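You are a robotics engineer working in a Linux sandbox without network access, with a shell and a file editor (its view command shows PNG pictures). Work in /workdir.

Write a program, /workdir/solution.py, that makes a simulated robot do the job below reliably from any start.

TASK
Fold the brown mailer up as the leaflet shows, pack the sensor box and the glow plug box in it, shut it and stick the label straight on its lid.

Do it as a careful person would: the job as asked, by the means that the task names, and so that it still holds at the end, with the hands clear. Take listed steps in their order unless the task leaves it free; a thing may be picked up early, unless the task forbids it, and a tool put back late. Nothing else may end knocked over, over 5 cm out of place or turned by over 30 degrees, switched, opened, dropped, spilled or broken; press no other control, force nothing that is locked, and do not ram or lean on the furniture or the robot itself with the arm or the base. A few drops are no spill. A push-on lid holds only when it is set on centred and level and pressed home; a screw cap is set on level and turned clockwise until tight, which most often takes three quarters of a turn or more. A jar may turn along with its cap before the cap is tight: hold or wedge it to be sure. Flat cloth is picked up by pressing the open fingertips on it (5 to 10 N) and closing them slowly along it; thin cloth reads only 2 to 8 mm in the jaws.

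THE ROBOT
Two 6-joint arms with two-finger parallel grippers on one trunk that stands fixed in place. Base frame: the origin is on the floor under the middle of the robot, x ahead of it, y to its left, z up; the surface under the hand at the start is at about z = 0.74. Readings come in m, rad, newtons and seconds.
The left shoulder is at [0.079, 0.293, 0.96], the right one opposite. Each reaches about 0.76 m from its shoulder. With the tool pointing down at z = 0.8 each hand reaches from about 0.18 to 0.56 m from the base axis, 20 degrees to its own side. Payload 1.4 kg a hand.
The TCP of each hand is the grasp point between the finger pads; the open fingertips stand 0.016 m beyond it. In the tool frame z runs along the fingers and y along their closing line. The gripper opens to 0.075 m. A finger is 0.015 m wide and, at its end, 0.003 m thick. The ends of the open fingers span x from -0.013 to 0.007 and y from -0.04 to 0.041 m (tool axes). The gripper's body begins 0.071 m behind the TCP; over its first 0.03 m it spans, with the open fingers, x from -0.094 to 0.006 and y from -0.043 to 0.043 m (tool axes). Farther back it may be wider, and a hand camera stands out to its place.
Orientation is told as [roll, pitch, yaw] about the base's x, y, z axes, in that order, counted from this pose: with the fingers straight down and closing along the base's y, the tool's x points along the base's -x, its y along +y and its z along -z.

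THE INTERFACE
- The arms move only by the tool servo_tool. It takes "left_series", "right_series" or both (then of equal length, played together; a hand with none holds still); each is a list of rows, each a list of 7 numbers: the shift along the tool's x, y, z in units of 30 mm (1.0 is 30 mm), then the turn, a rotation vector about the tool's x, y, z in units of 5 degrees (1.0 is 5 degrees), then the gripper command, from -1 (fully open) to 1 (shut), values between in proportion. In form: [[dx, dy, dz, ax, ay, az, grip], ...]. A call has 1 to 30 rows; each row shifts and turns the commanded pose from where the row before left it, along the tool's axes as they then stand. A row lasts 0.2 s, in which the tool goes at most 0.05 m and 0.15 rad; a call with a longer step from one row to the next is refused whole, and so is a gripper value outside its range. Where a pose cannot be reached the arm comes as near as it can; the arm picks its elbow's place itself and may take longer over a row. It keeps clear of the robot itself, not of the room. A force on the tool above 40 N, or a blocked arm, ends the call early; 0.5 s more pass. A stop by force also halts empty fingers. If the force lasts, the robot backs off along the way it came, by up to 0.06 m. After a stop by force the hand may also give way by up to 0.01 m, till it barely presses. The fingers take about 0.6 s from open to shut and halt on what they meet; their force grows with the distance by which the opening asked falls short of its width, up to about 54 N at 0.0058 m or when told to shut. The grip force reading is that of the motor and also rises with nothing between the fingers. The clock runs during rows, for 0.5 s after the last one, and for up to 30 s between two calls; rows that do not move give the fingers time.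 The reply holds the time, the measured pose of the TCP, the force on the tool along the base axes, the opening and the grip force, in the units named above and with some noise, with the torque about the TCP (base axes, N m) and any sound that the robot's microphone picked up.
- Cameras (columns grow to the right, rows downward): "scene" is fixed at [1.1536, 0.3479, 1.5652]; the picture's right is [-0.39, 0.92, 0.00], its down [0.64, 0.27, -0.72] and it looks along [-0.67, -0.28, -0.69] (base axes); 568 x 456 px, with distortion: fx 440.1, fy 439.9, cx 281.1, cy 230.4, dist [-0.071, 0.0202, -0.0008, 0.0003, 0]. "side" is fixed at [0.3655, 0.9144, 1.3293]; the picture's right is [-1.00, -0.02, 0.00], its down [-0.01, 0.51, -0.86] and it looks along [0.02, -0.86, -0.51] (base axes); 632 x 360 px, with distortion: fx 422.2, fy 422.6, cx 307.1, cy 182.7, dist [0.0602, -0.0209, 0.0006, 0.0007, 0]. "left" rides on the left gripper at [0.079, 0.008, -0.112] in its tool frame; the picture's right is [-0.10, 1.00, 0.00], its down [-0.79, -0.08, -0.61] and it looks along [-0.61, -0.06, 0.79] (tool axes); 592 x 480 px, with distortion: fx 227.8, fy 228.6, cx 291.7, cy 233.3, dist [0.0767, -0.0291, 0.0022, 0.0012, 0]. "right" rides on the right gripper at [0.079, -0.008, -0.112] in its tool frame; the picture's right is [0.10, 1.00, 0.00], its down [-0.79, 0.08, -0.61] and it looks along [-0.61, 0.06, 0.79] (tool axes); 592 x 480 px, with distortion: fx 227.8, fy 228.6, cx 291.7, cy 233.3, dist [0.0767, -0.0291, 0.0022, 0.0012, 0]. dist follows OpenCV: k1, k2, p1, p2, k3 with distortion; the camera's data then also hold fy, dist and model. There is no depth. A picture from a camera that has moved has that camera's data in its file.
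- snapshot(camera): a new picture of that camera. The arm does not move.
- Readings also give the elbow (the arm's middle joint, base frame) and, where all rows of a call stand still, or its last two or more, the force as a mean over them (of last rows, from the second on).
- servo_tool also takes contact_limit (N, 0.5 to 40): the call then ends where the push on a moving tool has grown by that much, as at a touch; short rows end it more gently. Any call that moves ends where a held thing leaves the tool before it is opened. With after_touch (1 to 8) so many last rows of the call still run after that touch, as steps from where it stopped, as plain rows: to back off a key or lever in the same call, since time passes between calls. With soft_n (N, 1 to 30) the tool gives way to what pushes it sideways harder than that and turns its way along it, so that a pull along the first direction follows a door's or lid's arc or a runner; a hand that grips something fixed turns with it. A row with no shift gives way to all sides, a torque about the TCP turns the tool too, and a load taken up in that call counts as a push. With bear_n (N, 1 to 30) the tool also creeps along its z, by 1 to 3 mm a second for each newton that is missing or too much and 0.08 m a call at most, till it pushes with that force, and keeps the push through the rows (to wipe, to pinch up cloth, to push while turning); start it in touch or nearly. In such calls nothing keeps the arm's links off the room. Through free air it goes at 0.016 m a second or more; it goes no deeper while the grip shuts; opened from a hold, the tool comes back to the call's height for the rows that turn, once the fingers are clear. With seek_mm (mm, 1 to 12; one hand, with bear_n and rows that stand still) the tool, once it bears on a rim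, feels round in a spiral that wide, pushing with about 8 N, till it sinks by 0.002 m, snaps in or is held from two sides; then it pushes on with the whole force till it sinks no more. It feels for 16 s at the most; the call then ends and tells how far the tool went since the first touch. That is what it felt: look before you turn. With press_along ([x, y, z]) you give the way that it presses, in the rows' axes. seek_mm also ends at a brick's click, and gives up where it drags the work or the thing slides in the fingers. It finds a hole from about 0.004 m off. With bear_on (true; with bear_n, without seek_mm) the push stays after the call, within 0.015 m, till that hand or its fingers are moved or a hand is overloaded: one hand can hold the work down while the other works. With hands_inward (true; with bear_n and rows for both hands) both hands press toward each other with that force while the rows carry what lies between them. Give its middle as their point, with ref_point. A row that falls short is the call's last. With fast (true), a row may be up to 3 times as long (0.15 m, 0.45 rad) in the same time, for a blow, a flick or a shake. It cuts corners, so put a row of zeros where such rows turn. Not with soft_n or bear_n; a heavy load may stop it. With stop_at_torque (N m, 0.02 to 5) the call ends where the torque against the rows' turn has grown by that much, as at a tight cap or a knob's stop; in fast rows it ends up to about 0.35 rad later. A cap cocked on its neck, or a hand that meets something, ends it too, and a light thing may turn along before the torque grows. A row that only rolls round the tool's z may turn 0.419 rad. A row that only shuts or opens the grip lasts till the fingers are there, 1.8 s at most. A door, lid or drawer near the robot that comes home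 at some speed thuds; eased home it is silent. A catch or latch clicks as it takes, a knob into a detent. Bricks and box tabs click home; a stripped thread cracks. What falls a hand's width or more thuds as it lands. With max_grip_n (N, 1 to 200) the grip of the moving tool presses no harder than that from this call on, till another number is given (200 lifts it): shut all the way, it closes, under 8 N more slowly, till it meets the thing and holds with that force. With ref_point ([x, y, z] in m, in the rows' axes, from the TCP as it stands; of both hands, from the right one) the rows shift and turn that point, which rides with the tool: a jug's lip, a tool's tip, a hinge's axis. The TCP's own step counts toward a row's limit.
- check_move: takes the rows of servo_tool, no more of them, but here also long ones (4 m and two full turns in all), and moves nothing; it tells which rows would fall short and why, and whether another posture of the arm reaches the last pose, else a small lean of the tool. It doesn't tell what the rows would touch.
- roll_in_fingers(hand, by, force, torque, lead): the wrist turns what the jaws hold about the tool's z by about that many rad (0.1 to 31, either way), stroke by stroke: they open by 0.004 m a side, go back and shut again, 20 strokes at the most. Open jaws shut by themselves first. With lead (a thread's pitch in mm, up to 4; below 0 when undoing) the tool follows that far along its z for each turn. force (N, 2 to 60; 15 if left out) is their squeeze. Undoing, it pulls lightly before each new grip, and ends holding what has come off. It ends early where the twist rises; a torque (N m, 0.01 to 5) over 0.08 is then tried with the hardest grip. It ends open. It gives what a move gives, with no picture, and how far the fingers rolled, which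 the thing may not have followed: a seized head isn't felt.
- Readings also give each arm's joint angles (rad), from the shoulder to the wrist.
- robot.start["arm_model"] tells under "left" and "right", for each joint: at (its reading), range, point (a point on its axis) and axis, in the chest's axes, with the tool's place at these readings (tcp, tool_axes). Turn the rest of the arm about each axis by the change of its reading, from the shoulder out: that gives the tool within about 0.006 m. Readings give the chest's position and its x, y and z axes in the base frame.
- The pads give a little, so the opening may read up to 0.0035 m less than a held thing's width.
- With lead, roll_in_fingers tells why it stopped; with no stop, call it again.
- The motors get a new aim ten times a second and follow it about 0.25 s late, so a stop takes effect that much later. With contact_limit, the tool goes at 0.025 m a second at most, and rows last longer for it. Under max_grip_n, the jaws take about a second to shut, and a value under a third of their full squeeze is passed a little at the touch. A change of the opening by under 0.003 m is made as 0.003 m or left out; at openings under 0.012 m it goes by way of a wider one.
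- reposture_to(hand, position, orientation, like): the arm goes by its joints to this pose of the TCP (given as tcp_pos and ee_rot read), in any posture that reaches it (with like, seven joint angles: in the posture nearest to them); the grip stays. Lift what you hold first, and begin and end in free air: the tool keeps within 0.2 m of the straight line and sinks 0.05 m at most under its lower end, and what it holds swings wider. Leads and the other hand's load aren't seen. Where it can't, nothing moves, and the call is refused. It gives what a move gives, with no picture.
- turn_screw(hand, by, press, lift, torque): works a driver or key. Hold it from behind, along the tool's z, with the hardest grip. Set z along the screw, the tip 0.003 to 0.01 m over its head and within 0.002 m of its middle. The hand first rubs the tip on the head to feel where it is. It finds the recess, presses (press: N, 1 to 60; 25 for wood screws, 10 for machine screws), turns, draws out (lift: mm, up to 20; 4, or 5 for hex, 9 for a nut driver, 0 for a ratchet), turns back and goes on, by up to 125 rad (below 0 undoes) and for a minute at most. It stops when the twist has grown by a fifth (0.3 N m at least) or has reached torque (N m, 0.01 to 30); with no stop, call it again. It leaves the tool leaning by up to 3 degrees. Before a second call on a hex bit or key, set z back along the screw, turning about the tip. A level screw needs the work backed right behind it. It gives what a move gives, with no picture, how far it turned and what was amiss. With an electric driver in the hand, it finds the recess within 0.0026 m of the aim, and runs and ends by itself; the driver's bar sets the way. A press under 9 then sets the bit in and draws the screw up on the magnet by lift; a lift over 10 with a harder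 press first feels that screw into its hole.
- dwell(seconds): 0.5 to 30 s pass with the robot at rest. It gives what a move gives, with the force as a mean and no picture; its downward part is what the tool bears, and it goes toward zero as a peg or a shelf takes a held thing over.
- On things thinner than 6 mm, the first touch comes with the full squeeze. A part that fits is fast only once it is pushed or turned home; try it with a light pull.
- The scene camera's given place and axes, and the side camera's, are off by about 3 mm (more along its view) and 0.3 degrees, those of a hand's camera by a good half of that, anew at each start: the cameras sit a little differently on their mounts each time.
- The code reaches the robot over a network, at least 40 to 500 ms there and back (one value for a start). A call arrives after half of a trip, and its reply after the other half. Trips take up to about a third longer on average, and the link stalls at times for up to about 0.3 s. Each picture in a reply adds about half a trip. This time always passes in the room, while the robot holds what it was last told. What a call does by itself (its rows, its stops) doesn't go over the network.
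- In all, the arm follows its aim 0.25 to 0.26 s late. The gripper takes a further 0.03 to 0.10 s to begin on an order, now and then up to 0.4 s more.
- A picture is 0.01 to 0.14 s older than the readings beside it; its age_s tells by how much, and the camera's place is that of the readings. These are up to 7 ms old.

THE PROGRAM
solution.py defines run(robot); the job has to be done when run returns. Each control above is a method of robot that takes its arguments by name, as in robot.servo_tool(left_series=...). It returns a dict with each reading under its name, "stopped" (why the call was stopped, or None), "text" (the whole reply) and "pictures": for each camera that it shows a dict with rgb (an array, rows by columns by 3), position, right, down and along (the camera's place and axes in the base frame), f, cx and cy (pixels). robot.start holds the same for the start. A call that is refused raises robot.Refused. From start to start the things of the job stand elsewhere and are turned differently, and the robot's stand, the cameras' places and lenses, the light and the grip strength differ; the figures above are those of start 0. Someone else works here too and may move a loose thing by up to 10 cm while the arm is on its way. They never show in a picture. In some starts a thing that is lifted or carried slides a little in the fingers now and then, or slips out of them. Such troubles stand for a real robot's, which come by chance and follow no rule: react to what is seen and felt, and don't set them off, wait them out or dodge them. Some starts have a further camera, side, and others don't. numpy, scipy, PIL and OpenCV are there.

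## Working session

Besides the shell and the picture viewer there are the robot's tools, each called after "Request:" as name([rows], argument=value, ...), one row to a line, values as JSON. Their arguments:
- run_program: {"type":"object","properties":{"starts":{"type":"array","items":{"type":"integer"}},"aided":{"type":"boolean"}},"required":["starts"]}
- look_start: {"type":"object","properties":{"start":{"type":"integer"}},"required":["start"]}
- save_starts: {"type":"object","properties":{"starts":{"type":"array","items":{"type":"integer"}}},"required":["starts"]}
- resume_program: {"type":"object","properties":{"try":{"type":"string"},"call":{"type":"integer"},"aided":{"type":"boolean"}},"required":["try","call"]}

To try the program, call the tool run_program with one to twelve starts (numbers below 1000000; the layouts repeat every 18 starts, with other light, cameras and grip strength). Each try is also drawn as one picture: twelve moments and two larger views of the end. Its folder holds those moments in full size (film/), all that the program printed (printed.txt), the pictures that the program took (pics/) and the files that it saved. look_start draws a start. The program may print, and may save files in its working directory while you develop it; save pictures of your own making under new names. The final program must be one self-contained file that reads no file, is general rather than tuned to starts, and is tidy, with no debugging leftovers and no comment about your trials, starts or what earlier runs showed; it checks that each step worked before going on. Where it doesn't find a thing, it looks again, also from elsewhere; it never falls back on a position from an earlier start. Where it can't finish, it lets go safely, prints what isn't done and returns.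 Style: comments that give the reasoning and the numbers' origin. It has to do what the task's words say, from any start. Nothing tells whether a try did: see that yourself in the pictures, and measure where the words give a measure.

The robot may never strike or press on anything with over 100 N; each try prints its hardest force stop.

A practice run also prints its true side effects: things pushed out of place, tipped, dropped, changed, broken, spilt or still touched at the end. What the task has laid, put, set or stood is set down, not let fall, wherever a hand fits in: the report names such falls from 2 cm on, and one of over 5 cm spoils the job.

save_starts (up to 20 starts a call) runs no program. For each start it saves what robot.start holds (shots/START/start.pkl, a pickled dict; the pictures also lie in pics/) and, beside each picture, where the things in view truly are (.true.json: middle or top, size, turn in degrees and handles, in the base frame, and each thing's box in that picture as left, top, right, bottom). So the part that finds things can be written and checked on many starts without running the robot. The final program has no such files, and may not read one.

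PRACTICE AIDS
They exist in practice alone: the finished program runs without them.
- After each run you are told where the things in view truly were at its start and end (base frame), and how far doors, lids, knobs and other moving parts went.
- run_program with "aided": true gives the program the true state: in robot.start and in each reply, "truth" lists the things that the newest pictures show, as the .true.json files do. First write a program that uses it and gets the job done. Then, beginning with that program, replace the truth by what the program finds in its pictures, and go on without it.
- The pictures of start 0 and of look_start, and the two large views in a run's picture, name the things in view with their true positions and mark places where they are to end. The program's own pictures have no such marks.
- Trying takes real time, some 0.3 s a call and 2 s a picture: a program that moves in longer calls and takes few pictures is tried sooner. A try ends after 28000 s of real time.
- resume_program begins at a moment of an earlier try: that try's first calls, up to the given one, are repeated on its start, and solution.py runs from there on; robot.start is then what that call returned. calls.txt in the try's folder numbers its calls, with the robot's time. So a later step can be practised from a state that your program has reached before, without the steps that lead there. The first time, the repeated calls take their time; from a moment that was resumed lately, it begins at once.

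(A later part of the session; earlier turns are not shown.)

```bash
cd /workdir && cat src/50_rig.py
```

```text
# ------------------------------------------------------------------ moving the arms

FULL_OPENING = 0.075
ROWS_PER_CALL, ROW_TIME = 30, 0.2
# Ways round things, shortest first: how far the hand rises, draws back toward its shoulder and steps aside.
DETOURS = sorted(((rise, back, aside) for rise in (0, 0.04, 0.1, 0.18, 0.25) for back in (0, 0.05, 0.11)
                  for aside in (0, 0.06, 0.14)), key=lambda way: np.dot(way, [1, 1.2, 1.4]))
# Friction keeps each joint this far behind its aim (rad), so the aim is led by as much.
LAG = np.array([0.003, 0.012, 0.010, 0.006, 0.006, 0.006])
# N m per rad between a joint and its aim, from pressing on the table and reading the force.
STIFFNESS = np.array([80.0, 80.0, 80.0, 10.0, 10.0, 10.0])
# Rad per N m between a motor and its link: pressed on the table, the tips read 3 to 8 mm too low.
FLEX = np.array([0.0005, 0.0007, 0.0005, 0.008, 0.010, 0.010])


def tool(point, to_camera, lean=0.0, toward=None):
    """A fingertip pose. Upright, the fingers point down and the camera stands out along to_camera;
    from there the wrist is leant by `lean` degrees toward the level direction `toward`."""
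    x = unit([to_camera[0], to_camera[1], 0])
    R = np.array([x, np.cross(-Z, x), -Z]).T
    if lean:
        R = turn(rad(lean) * np.cross(Z, unit(x if toward is None else toward))) @ R
    return pose(point, R)


class Aim:
    """A waypoint: the fingertips' pose, the opening (None keeps it), and the force and torque
    that they are to put on the work there."""

    def __init__(self, at, width=None, force=(0, 0, 0), torque=(0, 0, 0)):
        self.at, self.width, self.push = at, width, np.r_[force, torque].astype(float)

    def within(self, frame):
        R = frame[:3, :3]
        return Aim(frame @ self.at, self.width, R @ self.push[:3], R @ self.push[3:])

    def moved(self, d):
        return Aim(shifted(self.at, d), self.width)

    def pushing(self, force):
        return Aim(self.at, self.width, force)


class Arm:
    """What is known of one arm's command; the rows of servo_tool are steps from the last one."""

    def __init__(self, chain, joints):
        self.chain, self.width = chain, FULL_OPENING
        self.restart(joints)

    def restart(self, joints):
        self.q = joints.copy()              # where the joints are meant to be
        self.push = np.zeros(6)
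        self.lead = np.zeros(6)             # against friction
        self.late = False
        self.aim = self.chain.tip(joints)   # the pose that the robot has been given

    @property
    def knot(self):
        return np.r_[self.q, self.push, self.width]

    def wound(self, knot):
        """The joint aims that make the soft joints deliver a knot's force."""
        return knot[:6] + self.chain.jacobian(knot[:6]).T @ knot[6:12] * (1 / STIFFNESS + FLEX)

    def bend(self):
        """How much farther the motors have turned than the links, under the present force."""
        return self.chain.jacobian(self.q).T @ self.push * FLEX

    def row(self, knot):
        """The row that leads to a knot of a path: six joint positions, force, torque and opening."""
        self.lead = np.clip(self.lead + 2 * (knot[:6] - self.q), -LAG, LAG)
        self.q, self.push, self.width = knot[:6], knot[6:12], knot[12]
        aim = self.chain.tip(np.clip(self.wound(knot) + self.lead, *(self.chain.range + [0.004, -0.004]).T))
        # A row may not be longer than 0.05 m and 0.15 rad; what is left over goes into the next.
        length = max(np.divide(gap(self.aim @ inverse(TIP), aim @ inverse(TIP)), [0.045, 0.14]))
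        self.late = length > 1
        aim = between(self.aim, aim, 1 / length) if self.late else aim
        step = TIP @ inverse(self.aim) @ aim @ inverse(TIP)
        self.aim = aim
        grip = np.clip(1 - 2 * self.width / FULL_OPENING, -1, 1)
        return [*(step[:3, 3] / 0.03).tolist(), *(deg(turn_of(step[:3, :3])) / 5).tolist(), float(grip)]


class Rig:
    """The robot, moved in true base-frame poses of the fingertips."""

    def __init__(self, robot):
        self.robot, self.reading = robot, robot.start
        chest = np.array(self.reading["chest position"])
        self.chains = {hand: Chain(self.reading["arm_model"][hand], chest) for hand in HANDS}
        self.arms = {hand: Arm(self.chains[hand], self.joints(hand)) for hand in HANDS}
        self.tracker = Tracker(self.chains)
        self.fixed_cameras = [c for c in ("scene", "side") if c in robot.start["pictures"]]

    def joints(self, hand):
        return np.array(self.reading[hand + "_joint angles"])[JOINTS]

    def width(self, hand):
        return self.reading[hand + "_gripper_width"]

    def force(self, hand):
        return np.array(self.reading[hand + "_contact_force"])

    def tip(self, hand):
        """Where the fingertips are."""
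        return self.chains[hand].tip(self.joints(hand) - self.arms[hand].bend(), self.tracker[hand])

    def goal(self, hand):
        """Where they were last sent."""
        return self.chains[hand].tip(self.arms[hand].q, self.tracker[hand])

    def behind(self, hand):
        return (self.goal(hand) - self.tip(hand))[:3, 3]

    def view(self, camera, picture=None):
        picture = picture or self.robot.snapshot(camera=camera)["pictures"][camera]
        view = View(camera, picture, {hand: self.joints(hand) for hand in HANDS})
        self.tracker.place(view)
        return view

    def plan(self, hand, aims, speed):
        """Knots, a row apart, along straight lines through the aims."""
        arm, error = self.arms[hand], self.tracker[hand]
        knot, last, path = arm.knot, self.goal(hand), []
        for aim in aims:
            start, end = knot[6:], np.r_[aim.push, knot[12] if aim.width is None else aim.width]
            change = end - start
            distance, angle = gap(last, aim.at)
            distance = max(distance, np.linalg.norm(change[:3]) / 700)   # the arm gives about 700 N/m
            angle += 0.02 * np.linalg.norm(change[:3])                   # and the wrist up to 0.02 rad/N
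            rows = max(distance / (speed * ROW_TIME), angle / min(0.11, speed * ROW_TIME * 8), abs(change[6]) / 0.025)
            rows = max(1, int(np.ceil(rows - 1e-6)))
            for i in range(1, rows + 1):
                q = arm.chain.solve(between(last, aim.at, i / rows), error)
                if arm.chain.margin(q) < 0:
                    raise Failed(f"the {hand} hand cannot reach where it has to go")
                knot = np.r_[q, start + change * i / rows]
                path.append(knot)
            last = aim.at
        return path

    def balls(self, hand, q=None, width=None):
        """Balls that fill an arm where it is meant to be, or at other joint readings."""
        arm, error = self.arms[hand], self.tracker[hand]
        q = (arm.q if q is None else q) + arm.chain.offsets(arm.q, error)
        centres, radii = arm_balls(arm.chain, q, arm.width if width is None else width)
        return apply(arm.chain.foot(error), centres), radii

    def check_room(self, paths):
        balls = {hand: self.balls(hand, paths[hand][:, :6], paths[hand][:, 12].max()) if hand in paths
                 else self.balls(hand) for hand in HANDS}
        # The robot itself judges the poses that it is given, which lie up to 9 cm beyond a pressing hand.
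        given = [arm_balls(self.chains[hand], np.array([self.arms[hand].wound(knot) for knot in path]), path[:, 12].max())
                 for hand, path in paths.items()]
        if apart(*balls.values()).min() < 0.006 or min(clearance(b, [BEAM]).min() for b in [*balls.values(), *given]) < 0.002:
            raise Failed("the arm would touch the robot")

    def play(self, paths, **options):
        """Runs joint paths of one or both arms together; the shorter one is stretched."""
        count = max(len(path) for path in paths.values())
        for hand, path in paths.items():
            knots = np.vstack([self.arms[hand].knot, path])
            at = np.linspace(0, len(path), count + 1)[1:]
            paths[hand] = np.array([np.interp(at, np.arange(len(knots)), column) for column in knots.T]).T
        self.check_room(paths)
        rows = {hand: [self.arms[hand].row(knot) for knot in path] for hand, path in paths.items()}
        while any(self.arms[hand].late for hand in paths):
            count += 1
            for hand, path in paths.items():
                rows[hand].append(self.arms[hand].row(path[-1]))
        for first in range(0, count, ROWS_PER_CALL):
            series = {hand + "_series": rows[hand][first:first + ROWS_PER_CALL] for hand in paths}
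            before = {hand: self.joints(hand) for hand in HANDS}
            self.reading = self.robot.servo_tool(**series, **options)
            short = [hand for hand in paths if any(key.startswith(hand + " hand out of reach") for key in self.reading)]
            if self.reading["stopped"] or short:
                # The robot has dropped the old command and goes on from where the arm stands.
                holds = {hand: [self.arms[hand].knot] for hand in HANDS if hand not in paths and self.arms[hand].push.any()}
                for hand in HANDS if self.reading["stopped"] else paths:
                    self.arms[hand].restart(self.joints(hand) if hand in paths else before[hand])
                if holds and self.reading["stopped"]:
                    self.play({hand: path * 3 for hand, path in holds.items()})
                return False
        return True

    def move(self, hand, aims, speed=0.15, **options):
        return self.move_both({hand: aims}, speed, **options)

    def move_both(self, ways, speed=0.15, **options):
        return self.play({hand: self.plan(hand, aims, speed) for hand, aims in ways.items()}, **options)

    def grip(self, hand, width, **options):
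        self.play({hand: [np.r_[self.arms[hand].knot[:12], width]]}, **options)

    def correction(self, hand, axes):
        """The change of force, along the given axes, that would bring the fingertips to their goal."""
        J = self.chains[hand].jacobian(self.arms[hand].q)[:3]
        give = axes @ (J * (1 / STIFFNESS + FLEX)) @ J.T @ axes.T
        return np.linalg.solve(give, axes @ self.behind(hand)) @ axes

    def drive(self, hand, aims, step=0.014, axes=(X, Y, Z), limit=16.0, tolerance=0.003, tries=3, **options):
        """Follows a path against a load; tells whether the hand got to its end. The arm gives
        3 to 7 mm a newton, so after each short step the force is raised by what it fell behind."""
        arm, axes = self.arms[hand], np.array(axes)
        stops, last, width = [], self.goal(hand), arm.width
        for aim in aims:
            n = max(1, int(np.ceil(np.dot(gap(last, aim.at), [1, 0.05]) / step - 0.3)))
            new = width if aim.width is None else aim.width
            stops += [Aim(between(last, aim.at, t), width + t * (new - width)) for t in np.arange(1, n + 1) / n]
            last, width = aim.at, new
        for i, stop in enumerate(stops + (stops[-1:] or [Aim(last)]) * tries):
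            if i >= len(stops) and np.linalg.norm(axes @ self.behind(hand)) < tolerance:
                return True
            force = arm.push[:3] + 0.9 * self.correction(hand, axes)
            if not self.move(hand, [stop.pushing(force * min(1, limit / (np.linalg.norm(force) + 1e-9)))], 0.1, **options):
                return False
        return np.linalg.norm(axes @ self.behind(hand)) < 2 * tolerance

    def travel(self, hand, aim, obstacles, room=0.015):
        """Goes through free air, joint by joint, by the first of some detours that keeps clear."""
        arm, chain, error = self.arms[hand], self.chains[hand], self.tracker[hand]
        width = arm.width if aim.width is None else aim.width
        ends = self.goal(hand), aim.at
        last = chain.solve(aim.at, error)
        if chain.margin(last) < 0:
            raise Failed(f"the {hand} hand cannot reach where it has to go")
        other, best = self.balls(OTHER[hand]), (-room, None)
        for rise, back, aside in DETOURS:
            level = max(T[2, 3] for T in ends) + rise
            stops = [chain.solve(shifted(T, Z * (level - T[2, 3]) - SIDE[hand] * aside * Y
                                         + back * unit((chain.point[0] - T[:3, 3]) * [1, 1, 0])), error)
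                     for T in ends if rise or back or aside]
            stops = [arm.q] + [np.clip(q, *(chain.range + [0.05, -0.05]).T) for q in stops if not np.isnan(q).any()] + [last]
            q = np.vstack([np.linspace(a, b, self._rows(chain, a, b) + 1)[1:] for a, b in zip(stops, stops[1:])])
            balls = self.balls(hand, np.vstack([arm.q, q]), max(width, arm.width))
            to_robot = np.minimum(clearance(balls, [BEAM]), apart(balls, other) - 0.012)
            if to_robot[1:].min() < 0.003:
                continue
            # Near its ends a way may be as tight as the ends themselves are.
            gaps = np.minimum(clearance(balls, obstacles), to_robot)
            slack = 0.002 * np.arange(len(gaps)) - 0.004
            allowed = np.minimum(room, np.minimum(gaps[0] + slack, gaps[-1] + slack[::-1]))
            best = max(best, ((gaps - allowed).min(), q), key=lambda pair: pair[0])
            if best[0] >= 0:
                break
        q = best[1]
        if q is None:
            raise Blocked(f"the {hand} hand finds no free way")
        done = self.play({hand: np.c_[q, np.zeros((len(q), 6)), np.linspace(arm.width, width, len(q) + 1)[1:]]})
        # A stop leaves the robot's own command a little off ours. In free air the joints show by how much.
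        if done and (np.abs(self.joints(hand) - arm.q) > 0.008 + 1.5 * LAG).any():
            arm.aim, arm.q = chain.tip(self.joints(hand) + arm.lead), self.joints(hand)
            self.play({hand: [np.r_[last, np.zeros(6), width]] * 2})
        return done

    @staticmethod
    def _rows(chain, a, b):
        """Rows for a move between two joint positions, at 0.2 m and 0.6 rad a second at most."""
        poses = chain.tip(np.linspace(a, b, 7))
        return 1 + int(6 * max(max(np.divide(gap(A, B), [0.04, 0.12])) for A, B in zip(poses, poses[1:])))
```

```bash
cd /workdir && sed -n 1,330p src/60_job.py
```

```text
# ------------------------------------------------------------------ folding
# All paths are written in mm for the mailer's right side and mirrored for its left.

TABLE_TOP = block(np.eye(4), [-1, -1, 0], [2, 1, TABLE])
HOLD_N, DRAG_N = 25.0, 12.0


def at(side, point, camera, lean=0, toward=0, width=0.0):
    """An aim in the mailer's frame; camera and toward are headings in degrees from its x."""
    flip = np.array([SIDE[side], 1, 1])
    return Aim(tool(flip * point / 1000, flip * heading(rad(camera)), lean, flip * heading(rad(toward))), width / 1000)


def on_panel(name, point, **angles):
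    """Where a point of the flat blank (mm) lies in the mailer's frame, with creases at these angles."""
    point = np.array(point, float)
    while name != "floor":
        parent, hinge, axis, _ = PANELS[name]
        point = apply(about(hinge * 1000, axis * rad(angles.get(name.split()[-1], 0))), point)
        name = parent
    return point


def backed(aim, distance):
    """The aim drawn back along the fingers."""
    return aim.moved(-distance * aim.at[:3, 2])


# Where a flat flap is taken by its edge: middle of its crease, way out, length, camera's heading, lean toward it.
EDGES = {"front": ((40, -WALL_Y), -Y, FRONT_END - WALL_Y, 0, 0),
         "tuck": ((35, TUCK_Y), Y, TUCK_END - TUCK_Y, 0, 0),
         "inner": ((INNER_X, -3), X, END_X - INNER_X, -90, 26)}


def stroke_aim(side, flap, tilt, width=75.0):
    """Open jaws astride a flat flap, tilted about the fingertip that stands behind its crease."""
    crease, out, length, camera, lean = EDGES[flap]
    pivot = np.r_[crease, CARD * 1000] - out * 0.65 * (75 - length)
    flip = np.array([SIDE[side], 1, 1])
    upright = at(side, pivot + out * width / 2 + 7 * np.sin(rad(lean)) * Z, camera, lean, camera).at
    return Aim(about(flip * pivot / 1000, rad(tilt) * np.cross(flip * out, Z)) @ upright, width / 1000), flip * pivot / 1000


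def front_aim(side, angle, r, off=2.5):
    return at(side, on_panel("front", (30, -WALL_Y - r, -off), front=angle), 185, np.interp(angle, [20, 120, 165], [48, 66, 60]), -82)


def back_aim(side, angle, lid, x, y, off=3, camera=-44, lean=49, toward=48):
    return at(side, on_panel("tuck", (x, y, -off), back=angle, lid=lid, tuck=8 * (y > TUCK_Y)), camera, lean, toward)


def front_grasp(side, wall, x=-44, lean=32, width=None):
    """Jaws across the front wall, 22 mm below its rim, the wrist leaning away from the given side."""
    aim = at(side, (x, -WALL_Y, 46), 180, lean, 180)
    return Aim(about(mm(0, -WALL_Y, 1.4), X * rad(90 - wall)) @ aim.at, width and width / 1000)


def ear_aim(side, wall, angle, lean, off=4, height=16):
    way = {"front": [(-125, 50, -35), (-105, 50, -15), (-100, 50, -15), (-95, 56, -25), (-85, 57, -12)],
           "back": [(-50, 55, 35), (-80, 55, 0), (-90, 55, -10), (-120, 50, -30), (-135, 52, -45)]}[wall]
    point = on_panel(f"right {wall} ear", (130, (WALL_Y + height) * (1 if wall == "back" else -1), -off), ear=angle, **{wall: lean})
    return at(side, point, *(np.interp(angle, [-35, 0, 45, 90, 140], column) for column in np.transpose(way)))


def roll_aim(side, x, z, lean, width, back=20, y=-10):
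    """Jaws across a side wall, with the inner fingertip at x, z."""
    aim = at(side, (x, y, z), -90, np.hypot(lean, back), deg(np.arctan2(-back, lean)), width)
    across = aim.at[:3, 1]
    return aim.moved(across * np.sign(across[0]) * SIDE[side] * width / 2000)


# The way of the inner fingertip over a side wall: x, z, lean outward, opening, lean to the front, y.
ROLL_START = (245, 5, 50, 0, 10, -15)
ROLL = [(210, 5, 50, 0, 10, -20), (182, 22, 50, 0, 12, -20), (160, 55, 46, 0, 18, -15), (130, 85, 42, 10, 25, -10),
        (100, 95, 40, 50, 30, -5), (75, 98, 38, 60, 34, 0), (52, 90, 34, 62, 36, 0), (46, 70, 22, 58, 34, 0),
        (52, 52, 12, 52, 33, 3), (60, 40, 6, 42, 32, 5), (72, 32, 0, 30, 32, 5)]


def side_grasp(side, z, width=None):
    """Jaws across a side wall, the wrist leaning to the front to keep clear of the lid."""
    aim = at(side, (90, 5 - (z - 30) * np.tan(rad(32)), z), -90, 32, -90)
    return Aim(aim.at, width and width / 1000)


def ridge_aim(side):
    return at(side, (88, 0, 70), 0, 8, 0, 36)


BOXES = {"glow plug box": mm(115, 30, 19), "sensor box": mm(75, 42, 21)}
GENTLE_N = 9


def box_grasp(name, flip=1, lean=0, spare=None):
    """Jaws across a box's width, in a frame under its middle; spare is the room that open jaws leave."""
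    return Aim(tool(0.007 * Z, flip * X, lean), spare and BOXES[name][1] + spare)


def lid_frame(lid, tuck):
    """Takes the mailer's frame along with a tuck that was upright."""
    return about(mm(0, WALL_Y, 1.4 + LID_Y - WALL_Y), X * rad(lid)) @ about(mm(0, WALL_Y, 1.4 + TUCK_Y - WALL_Y), X * rad(tuck))


def tuck_grasp(side, lid, tuck, width=None):
    """Jaws across the tuck, 22 mm from its crease, the wrist leaning out to the side."""
    return Aim(lid_frame(lid, tuck) @ at(side, (42, WALL_Y, 195), 0, 50, 0).at, width and width / 1000)


def wing_aim(side, lid, x, ahead, width, swing=0):
    """Jaws across the lid's plane, the front fingertip at x and so many mm ahead of that plane."""
    aim = at(side, (x, WALL_Y - ahead, 123), swing, 70, swing, width)
    across = aim.at[:3, 1] * np.sign(aim.at[1, 1])
    return Aim(lid_frame(lid, 0) @ shifted(aim.at, across * width / 2000), aim.width)


WING = [(127, 16, 56), (120, 36, 58), (102, 46, 60), (80, 44, 58), (60, 38, 50), (46, 32, 42)]


def rim_aim(side):
    """Shut fingertips on a side wall's top, the hand leaning out of the lid's way."""
    return at(side, (91, -5, 71), -120, 35, -15)


def jaw_aim(side, point, lean, width, finger=1, toward=-78):
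    """Open jaws one behind the other, with the front fingertip (1) or the hind one (-1) at a point."""
    aim = at(side, np.array(point), 0, lean, toward, width)
    return aim.moved(aim.at[:3, 1] * np.sign(aim.at[1, 1]) * finger * width / 2000)


def tuck_aim(side, lid, tuck, off=3):
    """The front fingertip on the tuck near its edge; the hand turns with the tuck's slope."""
    lean, toward = (np.interp(lid + tuck, [35, 77, 120, 157], way) for way in ([48, 38, 42, 56], [-5, -45, -70, -78]))
    return jaw_aim(side, on_panel("tuck", (15, TUCK_END - 16, -off), back=90, lid=lid, tuck=tuck), lean, 74, 1, toward)


def label_aim(y, z, pitch, swing, flip, width=None):
    """Jaws over and under the label's near end, in its frame; swing turns the hand in the label's plane."""
    level = np.array([flip * X, -flip * Z, Y]).T
    return Aim(pose(mm(0, y, z), turn(-X * rad(pitch)) @ turn(Z * rad(swing)) @ level), width and width / 1000)


def frames_at(places):
    """The mailer's frames for rows of x, y, yaw."""
    frames = np.tile(np.eye(4), (len(places), 1, 1))
    frames[:, :3, :3] = Rotation.from_rotvec(places[:, 2:] * Z).as_matrix()
    frames[:, :3, 3] = np.c_[places[:, :2], np.full(len(places), TABLE)]
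    return frames


def side_needs(side):
    """The hardest poses in making one side wall."""
    aims = [stroke_aim(side, "inner", tilt)[0] for tilt in (0, 40)]
    for wall in ("front", "back"):
        first = ear_aim(side, wall, -13, 85, 18, 26)
        aims += [backed(first, 0.04), first, ear_aim(side, wall, 146, 88), backed(ear_aim(side, wall, 68, 88), 0.04)]
    aims += [roll_aim(side, *ROLL_START)] + [roll_aim(side, *p) for p in ROLL[1::2]]
    return [(side, aim) for aim in aims + [backed(side_grasp(side, 18), 0.085), ridge_aim(side).moved(0.04 * Z)]]


class Job(Rig):
    def __init__(self, robot):
        super().__init__(robot)
        self.things = {}

    def trace(self, *a, **k):
        pass

    def placed(self, aims):
        return [aim.within(self.tracker.frame) for aim in aims]

    def obstacles(self):
        return panel_blocks(self.tracker["mailer"]) + list(self.things.values()) + [TABLE_TOP]

    def go(self, hand, aim):
        self.reach(hand, aim.within(self.tracker.frame))

    def reach(self, hand, aim):
        """Travels to an aim in the base frame; an idle other hand makes way if it has to."""
        try:
            self.travel(hand, aim, self.obstacles())
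        except Blocked:
            if self.arms[OTHER[hand]].push.any():
                raise
            self.park(OTHER[hand])
            self.travel(hand, aim, self.obstacles())

    def park(self, hand):
        self.travel(hand, Aim(tool([0.30, -0.33 * SIDE[hand], 0.95], -X)), self.obstacles())

    def peer(self, hand, target, bearings, rises, distance):
        """Brings a hand's camera to that distance from a point, from the roomiest of these directions (degrees)."""
        chain, poses = self.chains[hand], []
        seat = tool(mm(79, -8 * SIDE[hand], -128), X)
        seat[:3, :3] = turn(rad([-3.5 * SIDE[hand], -37.7, 0]))
        for bearing in rad(bearings):
            for rise in rad(rises):
                out = np.cos(rise) * heading(bearing) + np.sin(rise) * Z
                camera = tool(target + distance * out, heading(bearing), 90 - deg(rise))
                poses += [camera @ pose(R=turn(Z * roll)) @ inverse(seat) for roll in rad(np.arange(0, 360, 20))]
        q = chain.angles(np.array(poses))
        balls = arm_balls(chain, np.nan_to_num(q), FULL_OPENING)
        score = np.min([chain.margin(q) / 0.4, clearance(balls, [BEAM]) / 0.04, clearance(balls, self.obstacles()) / 0.04], 0)
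        best = np.argmax(np.minimum(score, 1) - 0.03 * np.abs(np.nan_to_num(q) - self.arms[hand].q).sum(1))
        if score[best] < 0.3:
            return False
        self.reach(hand, Aim(poses[best], FULL_OPENING))
        return True

    def arrive(self, hand, aim):
        """Moves there and takes out what friction leaves; returns the force that this takes."""
        self.move(hand, self.placed([aim]))
        self.drive(hand, [], limit=4, tolerance=0.0015, tries=2)
        return self.arms[hand].push[:3]

    def hold(self, hand, aim, force=HOLD_N, way=0.06 * Z):
        """Pins the mailer down with the fingertips."""
        self.go(hand, aim.moved(way))
        trim = self.arrive(hand, aim.moved(0.008 * Z)) * [1, 1, 0]
        self.press(hand, aim, trim, force)

    def press(self, hand, aim, trim, force):
        """Down by position first: force alone would bend the soft wrist and slide the tips."""
        down, = self.placed([aim])
        self.move(hand, [down.moved(-0.006 * Z).pushing(trim), down.pushing(-force * Z)], 0.06)

    def let_go(self, hand, *way):
        here = Aim(self.goal(hand))
        self.move(hand, [here, here.moved(0.01 * Z)] + [here.moved(self.tracker.frame[:3, :3] @ step) for step in way], 0.12)

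    def ease(self, hand, aims, slack):
        """Goes back with a springy flap: the force is gone by the aim numbered slack."""
        force = self.arms[hand].push[:3]
        self.move(hand, [aim.pushing(force * max(0, 1 - (i + 1) / slack)) for i, aim in enumerate(aims)], 0.12)

    def choose_place(self, needs, yaws, avoid=None):
        """The x, y, yaw that leaves the arms and the mailer most room for these (hand, aim) pairs."""
        state = self.tracker["mailer"]
        places = np.stack(np.meshgrid(np.arange(0.34, 0.5, 0.01), np.arange(-0.16, 0.21, 0.02), rad(yaws)), -1).reshape(-1, 3)
        things = list(self.things.values()) if avoid is None else avoid
        poses = panel_poses(np.r_[0, 0, 0, state[3:]])
        rim = np.array([apply(poses[NAMES[k]], p) for k, p in zip(RIM_OWNER[::3], RIM_PLACE[::3])]) - TABLE * Z
        frames = frames_at(places)
        score = np.minimum(1, clearance((rim @ frames[:, :3, :3].transpose(0, 2, 1) + frames[:, None, :3, 3], 0), things) / 0.03)
        for hand, aim in needs:
            keep = np.flatnonzero(score > 0)
            q = self.chains[hand].angles(frames[keep] @ aim.at)
            balls = arm_balls(self.chains[hand], np.nan_to_num(q), aim.width or 0)
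            score[keep] = np.min([score[keep], self.chains[hand].margin(q) / 0.4, clearance(balls, [BEAM]) / 0.035,
                                  clearance(balls, things) / 0.03], 0)
        way = np.linalg.norm(places[:, :2] - state[:2], axis=1) + 0.1 * np.abs(wrap(places[:, 2] - state[2]))
        best = np.argmax(np.where(score > 0, score - 0.5 * way, -1))
        if score[best] <= 0:
            raise Failed("there is no room to work on the mailer")
        self.room = score[best]
        return places[best]

    def drag(self, place):
        """Slides the mailer to x, y, yaw under a fingertip of each hand."""
        state = self.tracker["mailer"].copy()
        change = np.r_[place[:2] - state[:2], wrap(place[2] - state[2])]
        frames = np.array([pose([*p[:2], TABLE], turn(Z * p[2])) for p in state[:3] + np.linspace(0, 1, 7)[:, None] * change])
        poses = panel_poses(state)
        flat = [name for name in NAMES if poses[name][2, 2] > 0.999]
        standing = panel_blocks(state, [name for name in NAMES if name not in flat])
        spots = [np.r_[np.mean([PANELS[name][3].min(0), PANELS[name][3].max(0)], 0) + [dx, 0], CARD]
                 for name in flat if "top" not in name for dx in ((0,) if " " in name else (-0.055, 0, 0.055))]
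        options = {hand: [] for hand in HANDS}
        for hand in HANDS:
            chain = self.chains[hand]
            for spot in spots:
                point = apply(frames[3], spot)
                home = (chain.point[0] - point) * [1, 1, 0]
                for camera, lean, toward in [(camera, *way) for camera in (0, 60, -60)
                                             for way in ((0, home), (25, home), (25, -SIDE[hand] * Y))]:
                    path = frames @ inverse(frames[3]) @ tool(point, turn(Z * rad(camera)) @ home, lean, toward)
                    q = chain.angles(path)
                    if chain.margin(q).min() > 0.15:
                        balls = arm_balls(chain, q, 0)
                        room = min(clearance(balls, [BEAM, *self.things.values()]).min(), clearance((balls[0][0], balls[1]), standing))
                        options[hand].append((min(chain.margin(q).min() / 0.4, room / 0.025), path, balls))
        best = (0.4, None)
        for left in options["left"]:
            for right in options["right"]:
                score = min(left[0], right[0], gap(left[1][0], right[1][0])[0] / 0.15)
                if score > best[0]:
                    score = min(score, apart(left[2], right[2]).min() / 0.05)
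                    best = max(best, (score, (left[1], right[1])), key=lambda option: option[0])
        if best[1] is None:
            raise Failed("the hands cannot slide the mailer where it is needed")
        paths = dict(zip(HANDS, best[1]))
        for hand in HANDS:
            self.reach(hand, Aim(shifted(paths[hand][0], 0.04 * Z), 0))
        self.move_both({hand: [Aim(shifted(path[0], 0.008 * Z)), Aim(path[0], force=-DRAG_N * Z)] for hand, path in paths.items()}, 0.08)
        # The table's friction, about 0.4 of the push, is made up for ahead of time.
        self.move_both({hand: [Aim(B, force=DRAG_N * (0.4 * unit((B - A)[:3, 3]) - Z)) for A, B in zip(path, path[1:])]
                        for hand, path in paths.items()}, 0.08)
        for _ in range(3):
            if max(np.linalg.norm(self.behind(hand)[:2]) for hand in HANDS) > 0.008:
                self.move_both({hand: [Aim(path[-1], force=self.arms[hand].push[:3] + 0.7 * self.correction(hand, np.array([X, Y])))]
                                for hand, path in paths.items()})
        self.trace("dragged")
        ends = {hand: Aim(pose(self.tip(hand)[:3, 3], self.goal(hand)[:3, :3])) for hand in HANDS}
        self.move_both({hand: [end.pushing(-DRAG_N * Z), end, end.moved(0.05 * Z)] for hand, end in ends.items()}, 0.1)
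        self.tracker.expect_place(place, 0.015, rad(6))

    def bring(self, place):
        for _ in range(6):
            now = self.tracker["mailer"][:3]
            change = np.r_[place[:2] - now[:2], wrap(place[2] - now[2])]
            if np.linalg.norm(change[:2]) < 0.012 and abs(change[2]) < rad(4):
                return
            self.drag(now + change / max(1, abs(change[2]) / rad(65)))
            self.look()

    def stroke(self, hand, flap, tilt=40):
        """Lifts a flat flap's edge off the table."""
        def pressing(angle, width, newtons):
            aim, pivot = stroke_aim(hand, flap, angle, width)
            force = -newtons * (Z + np.array([SIDE[hand], 1, 1]) * EDGES[flap][1] * (0.04 + angle / 400))
            return Aim(aim.at, aim.width, force, np.cross(pivot - aim.at[:3, 3], force))

        flat, _ = stroke_aim(hand, flap, -2)
        self.go(hand, flat.moved(0.04 * Z))
        trim = self.arrive(hand, flat.moved(0.008 * Z)) * [1, 1, 0]
        self.press(hand, flat, trim, 22)
        self.trace("down", 90)
        # The jaws shut no farther than the flap is long, or the hind finger would slide onto it.
        length = EDGES[flap][2]
        self.grip(hand, (length + 1) / 1000, max_grip_n=9)
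```

```bash
cd /workdir && sed -n 331,620p src/60_job.py
```

```text
        width = 1000 * self.width(hand)
        self.trace("gripped")
        aims = [pressing(a, width, 25) for a in np.linspace(-2, tilt, 8)]
        for i, aim in enumerate(aims):
            aim.width = (length - 4) / 1000 if i > 1 else None
        self.move(hand, self.placed(aims[1:]), 0.06)
        self.trace("stroked", 90)
        self.move(hand, self.placed([pressing(tilt, 75, 10)]), max_grip_n=200)
        self.move(hand, self.placed([stroke_aim(hand, flap, a)[0].moved(z * Z) for a, z in ((tilt, 0.008), (tilt / 2, 0.04))]), 0.1)
        self.trace("free", 90)

    def raise_back(self, side):
        self.hold(OTHER[side], at(side, *self.BACK_HOLDER))
        first = back_aim(side, 0, 0, 80, 290, 3)
        self.go(side, first.moved(0.05 * Z))
        self.arrive(side, first)
        self.trace("at corner", 120)
        for part in ([(0, 0, 65, 274, 3)], [(4, 3, 64, 272), (10, 8, 66, 262)], [(18, 12, 68, 212)], [(30, 14, 68, 210), (45, 17, 68, 203)], [(55, 16, 66, 180, 3, -55, 52, 56), (70, 12, 64, 152, 3, -70, 52, 65)],
                     [(90, 3, 60, 126, 3, -75, 46, 68)], [(115, 0, 50, 112, 3, -70, 38, 70)], [(140, 0, 45, 108, 3, -60, 32, 70)],
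                     [(158, 0, 45, 105, 3, -60, 30, 70)]):
            self.drive(side, self.placed([back_aim(side, *p) for p in part]), tries=0 if part[0][0] < 150 else 2, limit=10)
            self.trace("back", 120)
        self.robot.dwell(seconds=28)
        self.trace("peak", 120)
        out = [back_aim(side, a, 0, 50, 108, 3, -70, lean, 70) for a, lean in ((140, 32), (115, 38), (95, 46), (78, 50))]
        self.ease(side, self.placed(out + [backed(out[-1], 0.04)]), 3)
        self.let_go(OTHER[side], mm(0, -40, 40))
        self.trace("free", 120)

    def raise_front(self, side):
        self.park(side)
        self.hold(OTHER[side], at(side, (0, 22, 2.8), 180, 8, -175), way=mm(0, -35, 30))
        wall = self.tracker.angle("front")
        first = front_aim(side, 0, 80).moved(0.005 * Z)
        self.go(side, first.moved(0.05 * Z))
        self.arrive(side, first)
        self.trace("at edge", 80)
        for part in ([(wall - 6, 60)], [(25, 56), (45, 52)], [(70, 50), (90, 50)], [(115, 50), (140, 48)], [(156, 46)]):
            self.drive(side, self.placed([front_aim(side, *p) for p in part]), tries=0 if part[-1][0] < 150 else 2, limit=10)
            self.trace("front", 80)
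        self.robot.dwell(seconds=28)
        self.trace("peak", 80)
        self.ease(side, self.placed([front_aim(side, a, 46) for a in (140, 115, 95, 78)] + [backed(front_aim(side, 78, 46), 0.03)]), 3)
        self.let_go(OTHER[side], mm(0, -25, 30), mm(0, -50, 85))
        self.trace("free", 80)

    def carry(self, place, hand="left"):
        """Takes the mailer by its front wall and sets it down at x, y, yaw."""
        wall = self.tracker.angle("front")
        grasp = at(hand, on_panel("front", (45, -FRONT_END + 20, 1.4), front=wall), 0, 90 - wall, -90, 30)
        self.park(OTHER[hand])
        self.go(hand, backed(grasp, 0.05))
        self.arrive(hand, backed(grasp, 0.025))
        self.arrive(hand, grasp)
        self.grip(hand, 0)
        self.trace("gripped", 60)
        grasp = Aim(grasp.at)
        state = self.tracker["mailer"][:3].copy()
        change = np.r_[place[:2] - state[:2], wrap(place[2] - state[2])]
        frames = [pose([*p[:2], TABLE], turn(Z * p[2])) for p in state + np.linspace(0, 1, 7)[:, None] * change]
        self.move(hand, [grasp.moved(0.012 * Z).within(frame) for frame in frames], 0.06)
        self.trace("carried", 60)
        self.tracker.expect_place(place, 0.004, rad(2))
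        self.arrive(hand, grasp)
        self.grip(hand, 0.03)
        self.move(hand, self.placed([backed(grasp, 0.05)]))

    def hold_front(self, side):
        """The other hand takes the front wall, holds it upright and presses the mailer down with it."""
        hand = OTHER[side]
        grasp = front_grasp(side, self.tracker.angle("front"), width=30)
        self.go(hand, backed(grasp, 0.05))
        self.arrive(hand, backed(grasp, 0.028))
        self.arrive(hand, grasp)
        self.grip(hand, 0)
        upright, = self.placed([front_grasp(side, 89)])
        self.move(hand, [upright, upright.pushing(-HOLD_N * Z)], 0.06)
        self.tracker.expect("front", 90, 3)

    def release(self, hand):
        here = Aim(self.goal(hand))
        self.move(hand, [here], 0.1)
        self.grip(hand, 0.034)
        self.move(hand, [backed(here, 0.06)])

    BACK_HOLDER = ((0, -32, 2.8), -15, 49, -110)

    def fold_ear(self, side, wall):
        lean, now = self.tracker.angle(wall), self.tracker.angle(f"{side} {wall} ear")
        first = ear_aim(side, wall, now, lean, 18, 26)
        self.go(side, backed(first, 0.04))
        self.arrive(side, first)
        self.trace("at ear", 100)
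        # Beyond 90 degrees the push bends the wall outward, so the finger slides down the ear meanwhile.
        for part in ((now, 10, 50), (75, 100), (125, 146)):
            self.drive(side, self.placed([ear_aim(side, wall, a, min(90, lean + 6 * (a > 0)), 4, np.interp(a, [70, 130], [26, 12]))
                                          for a in part]), limit=8, tries=2 * (part[-1] == 146))
            self.trace("ear", 100)
        self.robot.dwell(seconds=8)
        out = [ear_aim(side, wall, a, lean, 4, 14) for a in (120, 95, 68)]
        self.ease(side, self.placed(out + [backed(out[-1], 0.04)]), 3)
        self.trace("free", 100)

    def right_wall(self, side, wall):
        """Pulls a wall upright by its ear."""
        way = 1 if wall == "back" else -1
        lean = self.tracker.angle(wall)
        point = on_panel(f"right {wall} ear", (122, way * 96, 1.4), ear=90, **{wall: lean})
        grasp = at(side, point, -90, 30, -90, 30)
        upright = Aim(about(mm(0, way * WALL_Y, 1.4), way * X * rad(96 - lean)) @ grasp.at)
        self.go(side, backed(grasp, 0.045))
        self.arrive(side, grasp)
        self.grip(side, 0)
        self.drive(side, self.placed([upright]), limit=5, tries=1)
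        self.trace("righted", 0)
        here = Aim(self.goal(side), 0.03)
        self.move(side, [here, backed(here, 0.045)])

    def roll_wall(self, side):
        first = roll_aim(side, *ROLL_START)
        self.go(side, first.moved(0.04 * Z))
        self.arrive(side, first)
        self.drive(side, self.placed([roll_aim(side, *p) for p in ROLL]), tries=0)
        self.trace("rolled", 0)

    def seat_tabs(self, side):
        """The tabs ride on the floor and lift the wall's top; sliding down in a light pinch draws them into their slots."""
        high, middle, low = self.placed([side_grasp(side, 34).moved(-z * Z) for z in (0, 0.006, 0.018)])
        for width in (0.0095, 0.009, 0.010, 0.0085, 0.0095, 0.008):
            self.move(side, [Aim(high.at, 0.02)], 0.06)
            self.move(side, [Aim(high.at, (0.02 + width) / 2), Aim(high.at, width)], 0.04)
            squeeze = self.reading[side + "_finger_force"]
            self.trace(f"pinched {squeeze}", 0)
            if squeeze < 18:
                self.move(side, [low.pushing(-(4 + 1.3 * squeeze) * Z)], 0.04)
                self.trace("slid", 0)
                self.move(side, [middle.moved(-0.006 * Z)])
            self.grip(side, 0.032)
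            self.grip(side, 0.017)
            self.trace(f"test {self.reading[side + '_finger_force']}")
            if self.reading[side + "_finger_force"] < 3:
                break
        self.grip(side, 0.032)
        self.move(side, [backed(middle, 0.07)])
        self.trace("free", 0)

    def press_ridge(self, side):
        self.hold(side, ridge_aim(side), 22, 0.03 * Z)
        self.trace("ridge", 0)
        self.let_go(side, 0.04 * Z)

    def hold_side(self, hand, place=None):
        """Takes a finished side wall, moves the mailer to x, y, yaw if that is given, and presses it down."""
        grasp = side_grasp(hand, 42, width=34)
        self.go(hand, backed(grasp, 0.06))
        self.arrive(hand, backed(grasp, 0.04))
        self.arrive(hand, grasp)
        self.grip(hand, 0)
        grasp = Aim(grasp.at)
        if place is not None:
            state = self.tracker["mailer"][:3].copy()
            change = np.r_[place[:2] - state[:2], wrap(place[2] - state[2])]
            frames = [pose([*p[:2], TABLE], turn(Z * p[2])) for p in state + np.linspace(0, 1, 7)[:, None] * change]
            self.move(hand, [grasp.moved(0.008 * Z).within(frame) for frame in frames], 0.06)
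            self.tracker.expect_place(place, 0.004, rad(2))
            self.arrive(hand, grasp)
        self.move(hand, self.placed([grasp.pushing(-HOLD_N * Z)]), 0.06)

    def ease_of(self, hand, aims, obstacles):
        """1 or more where base-frame aims are well within reach and clear of things; 0 or less where they are not."""
        chain = self.chains[hand]
        q = np.array([chain.solve(aim.at, self.tracker[hand]) for aim in aims])
        balls = arm_balls(chain, np.nan_to_num(chain.angles(np.array([aim.at for aim in aims]))), aims[0].width or 0)
        return min(chain.margin(q).min() / 0.3, clearance(balls, [BEAM]).min() / 0.03, clearance(balls, obstacles).min() / 0.012)

    def take(self, name):
        """The left hand lifts a box; returns how it holds it."""
        frame = inverse(self.things.pop(name)[0])

        def score(way):
            grasp = box_grasp(name, *way, 0.03).within(frame)
            return min(1, self.ease_of("left", [grasp, backed(grasp, 0.06), grasp.moved(0.06 * Z)], self.obstacles()[:-1])) - way[1] / 100

        flip, lean = max(((flip, lean) for flip in (1, -1) for lean in (0, 10, 20, 30)), key=score)
        grasp = box_grasp(name, flip, lean, 0.03).within(frame)
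        self.reach("left", backed(grasp, 0.06))
        for aim in (backed(grasp, 0.025), grasp):
            self.move("left", [aim])
            self.drive("left", [], limit=4, tolerance=0.0015, tries=2)
        self.grip("left", 0, max_grip_n=GENTLE_N)
        self.move("left", [Aim(grasp.at).moved(0.06 * Z)], 0.1)
        self.trace(f"taken {flip} {lean}")
        return lean

    def lay_in(self, name, y, tilt, lean):
        """Sets the box in the left hand down on the mailer's floor; tilt leans the wrist away from the lid."""
        width = BOXES[name][1]
        frame = pose(mm(-9, y, 2.8) + width / 2 * np.sin(rad(tilt)) * Z, turn(X * rad(tilt)))
        down = box_grasp(name, -1, lean).within(frame)
        self.go("left", down.moved(0.085 * Z))
        self.arrive("left", backed(down, 0.068))
        self.arrive("left", backed(down, 0.002))
        self.trace("in", 90, 50)
        self.move("left", self.placed([backed(down, -0.002)]))
        self.grip("left", width + 0.007, max_grip_n=200)
        self.move("left", self.placed([backed(down, 0.085)]), 0.1)
        self.trace("laid", 90, 50)

    def push_forward(self):
        """Spreads the jaws between the first box and the back wall, which leaves 7 mm for the tuck.

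        A plain push would slide the light mailer along."""
        start, end = (at("right", (-9, y, 12), 180, 12, -90, width) for y, width in ((33, 0), (17, 54)))
        self.move("left", self.placed([backed(start, 0.085), start]), 0.1)
        self.arrive("left", start)
        self.move("left", self.placed([Aim(between(start.at, end.at, t), t * end.width) for t in np.linspace(0.2, 1, 7)]), 0.05)
        self.drive("left", [], limit=3, tolerance=0.0015, tries=2)
        self.trace("spread", 90, 50)
        self.move("left", self.placed([Aim(end.at, 0.03), backed(Aim(end.at), 0.085)]), 0.1)
        self.trace("pushed", 90, 50)

    def hold_tuck(self, hand):
        lid, tuck = self.tracker.angle("lid"), self.tracker.angle("tuck")
        grasp = tuck_grasp(hand, lid, tuck, 36)
        self.go(hand, backed(grasp, 0.075))
        self.arrive(hand, backed(grasp, 0.055))
        self.arrive(hand, grasp)
        self.grip(hand, 0)
        self.trace("held", 60)

    def fold_wing(self, side, swing=-13):
        lid, now = self.tracker.angle("lid"), rad(self.tracker.angle(f"{side} wing"))
        first = wing_aim(side, lid, WING_X + 46 * np.cos(now), 46 * np.sin(now) - 20, 56, swing)
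        self.go(side, backed(first, 0.035))
        self.arrive(side, first)
        self.trace("at wing", 60)
        for part in (WING[:2], WING[2:4], WING[4:]):
            self.drive(side, self.placed([wing_aim(side, lid, *p, swing) for p in part]), limit=8, tries=2 * (part[-1] == WING[-1]))
            self.trace("wing", 60)
        self.move(side, self.placed([wing_aim(side, lid, 46, 20, 21.5, swing)]), 0.05)
        self.trace("pinched", 60)
        self.robot.dwell(seconds=8)
        self.move(side, self.placed([wing_aim(side, lid, *p, swing) for p in ((52, 40, 50), (80, 42, 56), (115, 36, 56))]), 0.1)
        self.trace("free", 60)

    def free_tuck(self, hand):
        here = Aim(self.goal(hand))
        self.move(hand, [here], 0.1)
        self.grip(hand, 0.04)
        self.move(hand, [backed(here, 0.075)])

    def bend_tuck(self, hand):
        def turning(lid, tuck, rest):
            return Aim(tuck_grasp(hand, lid, tuck).at, None, torque=0.23 * rad(tuck - rest) * X)
        self.move(hand, self.placed([turning(-14, 50, 24), turning(-22, 80, 40), turning(-28, 108, 55)]), 0.08)
        self.trace("bent", 90, 10)
        self.move(hand, self.placed([turning(-20, 80, 55), turning(-14, 55, 55)]), 0.08)
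        self.free_tuck(hand)
        self.trace("free", 90, 10)

    def tuck_in(self, hand):
        lid, tuck = self.tracker.angle("lid"), self.tracker.angle("tuck")
        first = tuck_aim(hand, lid, tuck, off=16)
        self.go(hand, first.moved(0.02 * Z))
        self.arrive(hand, first)
        self.trace("at tuck", 90, 3)
        for part in ([(lid, tuck), (lid + 15, tuck + 3), (25, 58)], [(36, 66), (40, 80)], [(40, 94)], [(38, 107), (39, 116)]):
            self.drive(hand, self.placed([tuck_aim(hand, *p) for p in part]), limit=10, tries=2 * (part[-1][1] == 116))
            self.trace("tuck", 90, 3)
        push = self.arms[hand].push[:3]
        for y, z, width in ((-36, 96, 60), (-40, 87, 40), (-42, 83, 26)):
            self.move(hand, [aim.pushing(push) for aim in self.placed([jaw_aim(hand, (15, y, z), 56, width)])], 0.05)
            self.trace("pinch", 90, 3)
        for y, z, lean, width, force in ((-27, 100, 20, 40, 2), (-32, 72, 12, 44, 8)):
            self.move(hand, self.placed([jaw_aim(hand, (15, y, z), lean, width, -1).pushing(-force * Z)]), 0.05)
            self.trace("shut", 90, 3)
        self.robot.dwell(seconds=28)
        self.let_go(hand, 0.05 * Z)
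        self.trace("free", 90, 3)

    def press_lid(self, hand):
        lid = self.tracker.angle("lid")
        def on_lid(angle, off=2):
            return at(hand, on_panel("lid", (0, TUCK_Y - 18, -off), back=90, lid=angle), -30, 15, -45)
        self.go(hand, on_lid(lid, 30))
        self.drive(hand, self.placed([on_lid(lid), on_lid(91)]), limit=10)
        self.trace("shut", 90, 3)
        self.robot.dwell(seconds=20)
        self.let_go(hand, 0.04 * Z)
        self.trace("free", 90, 10)
```

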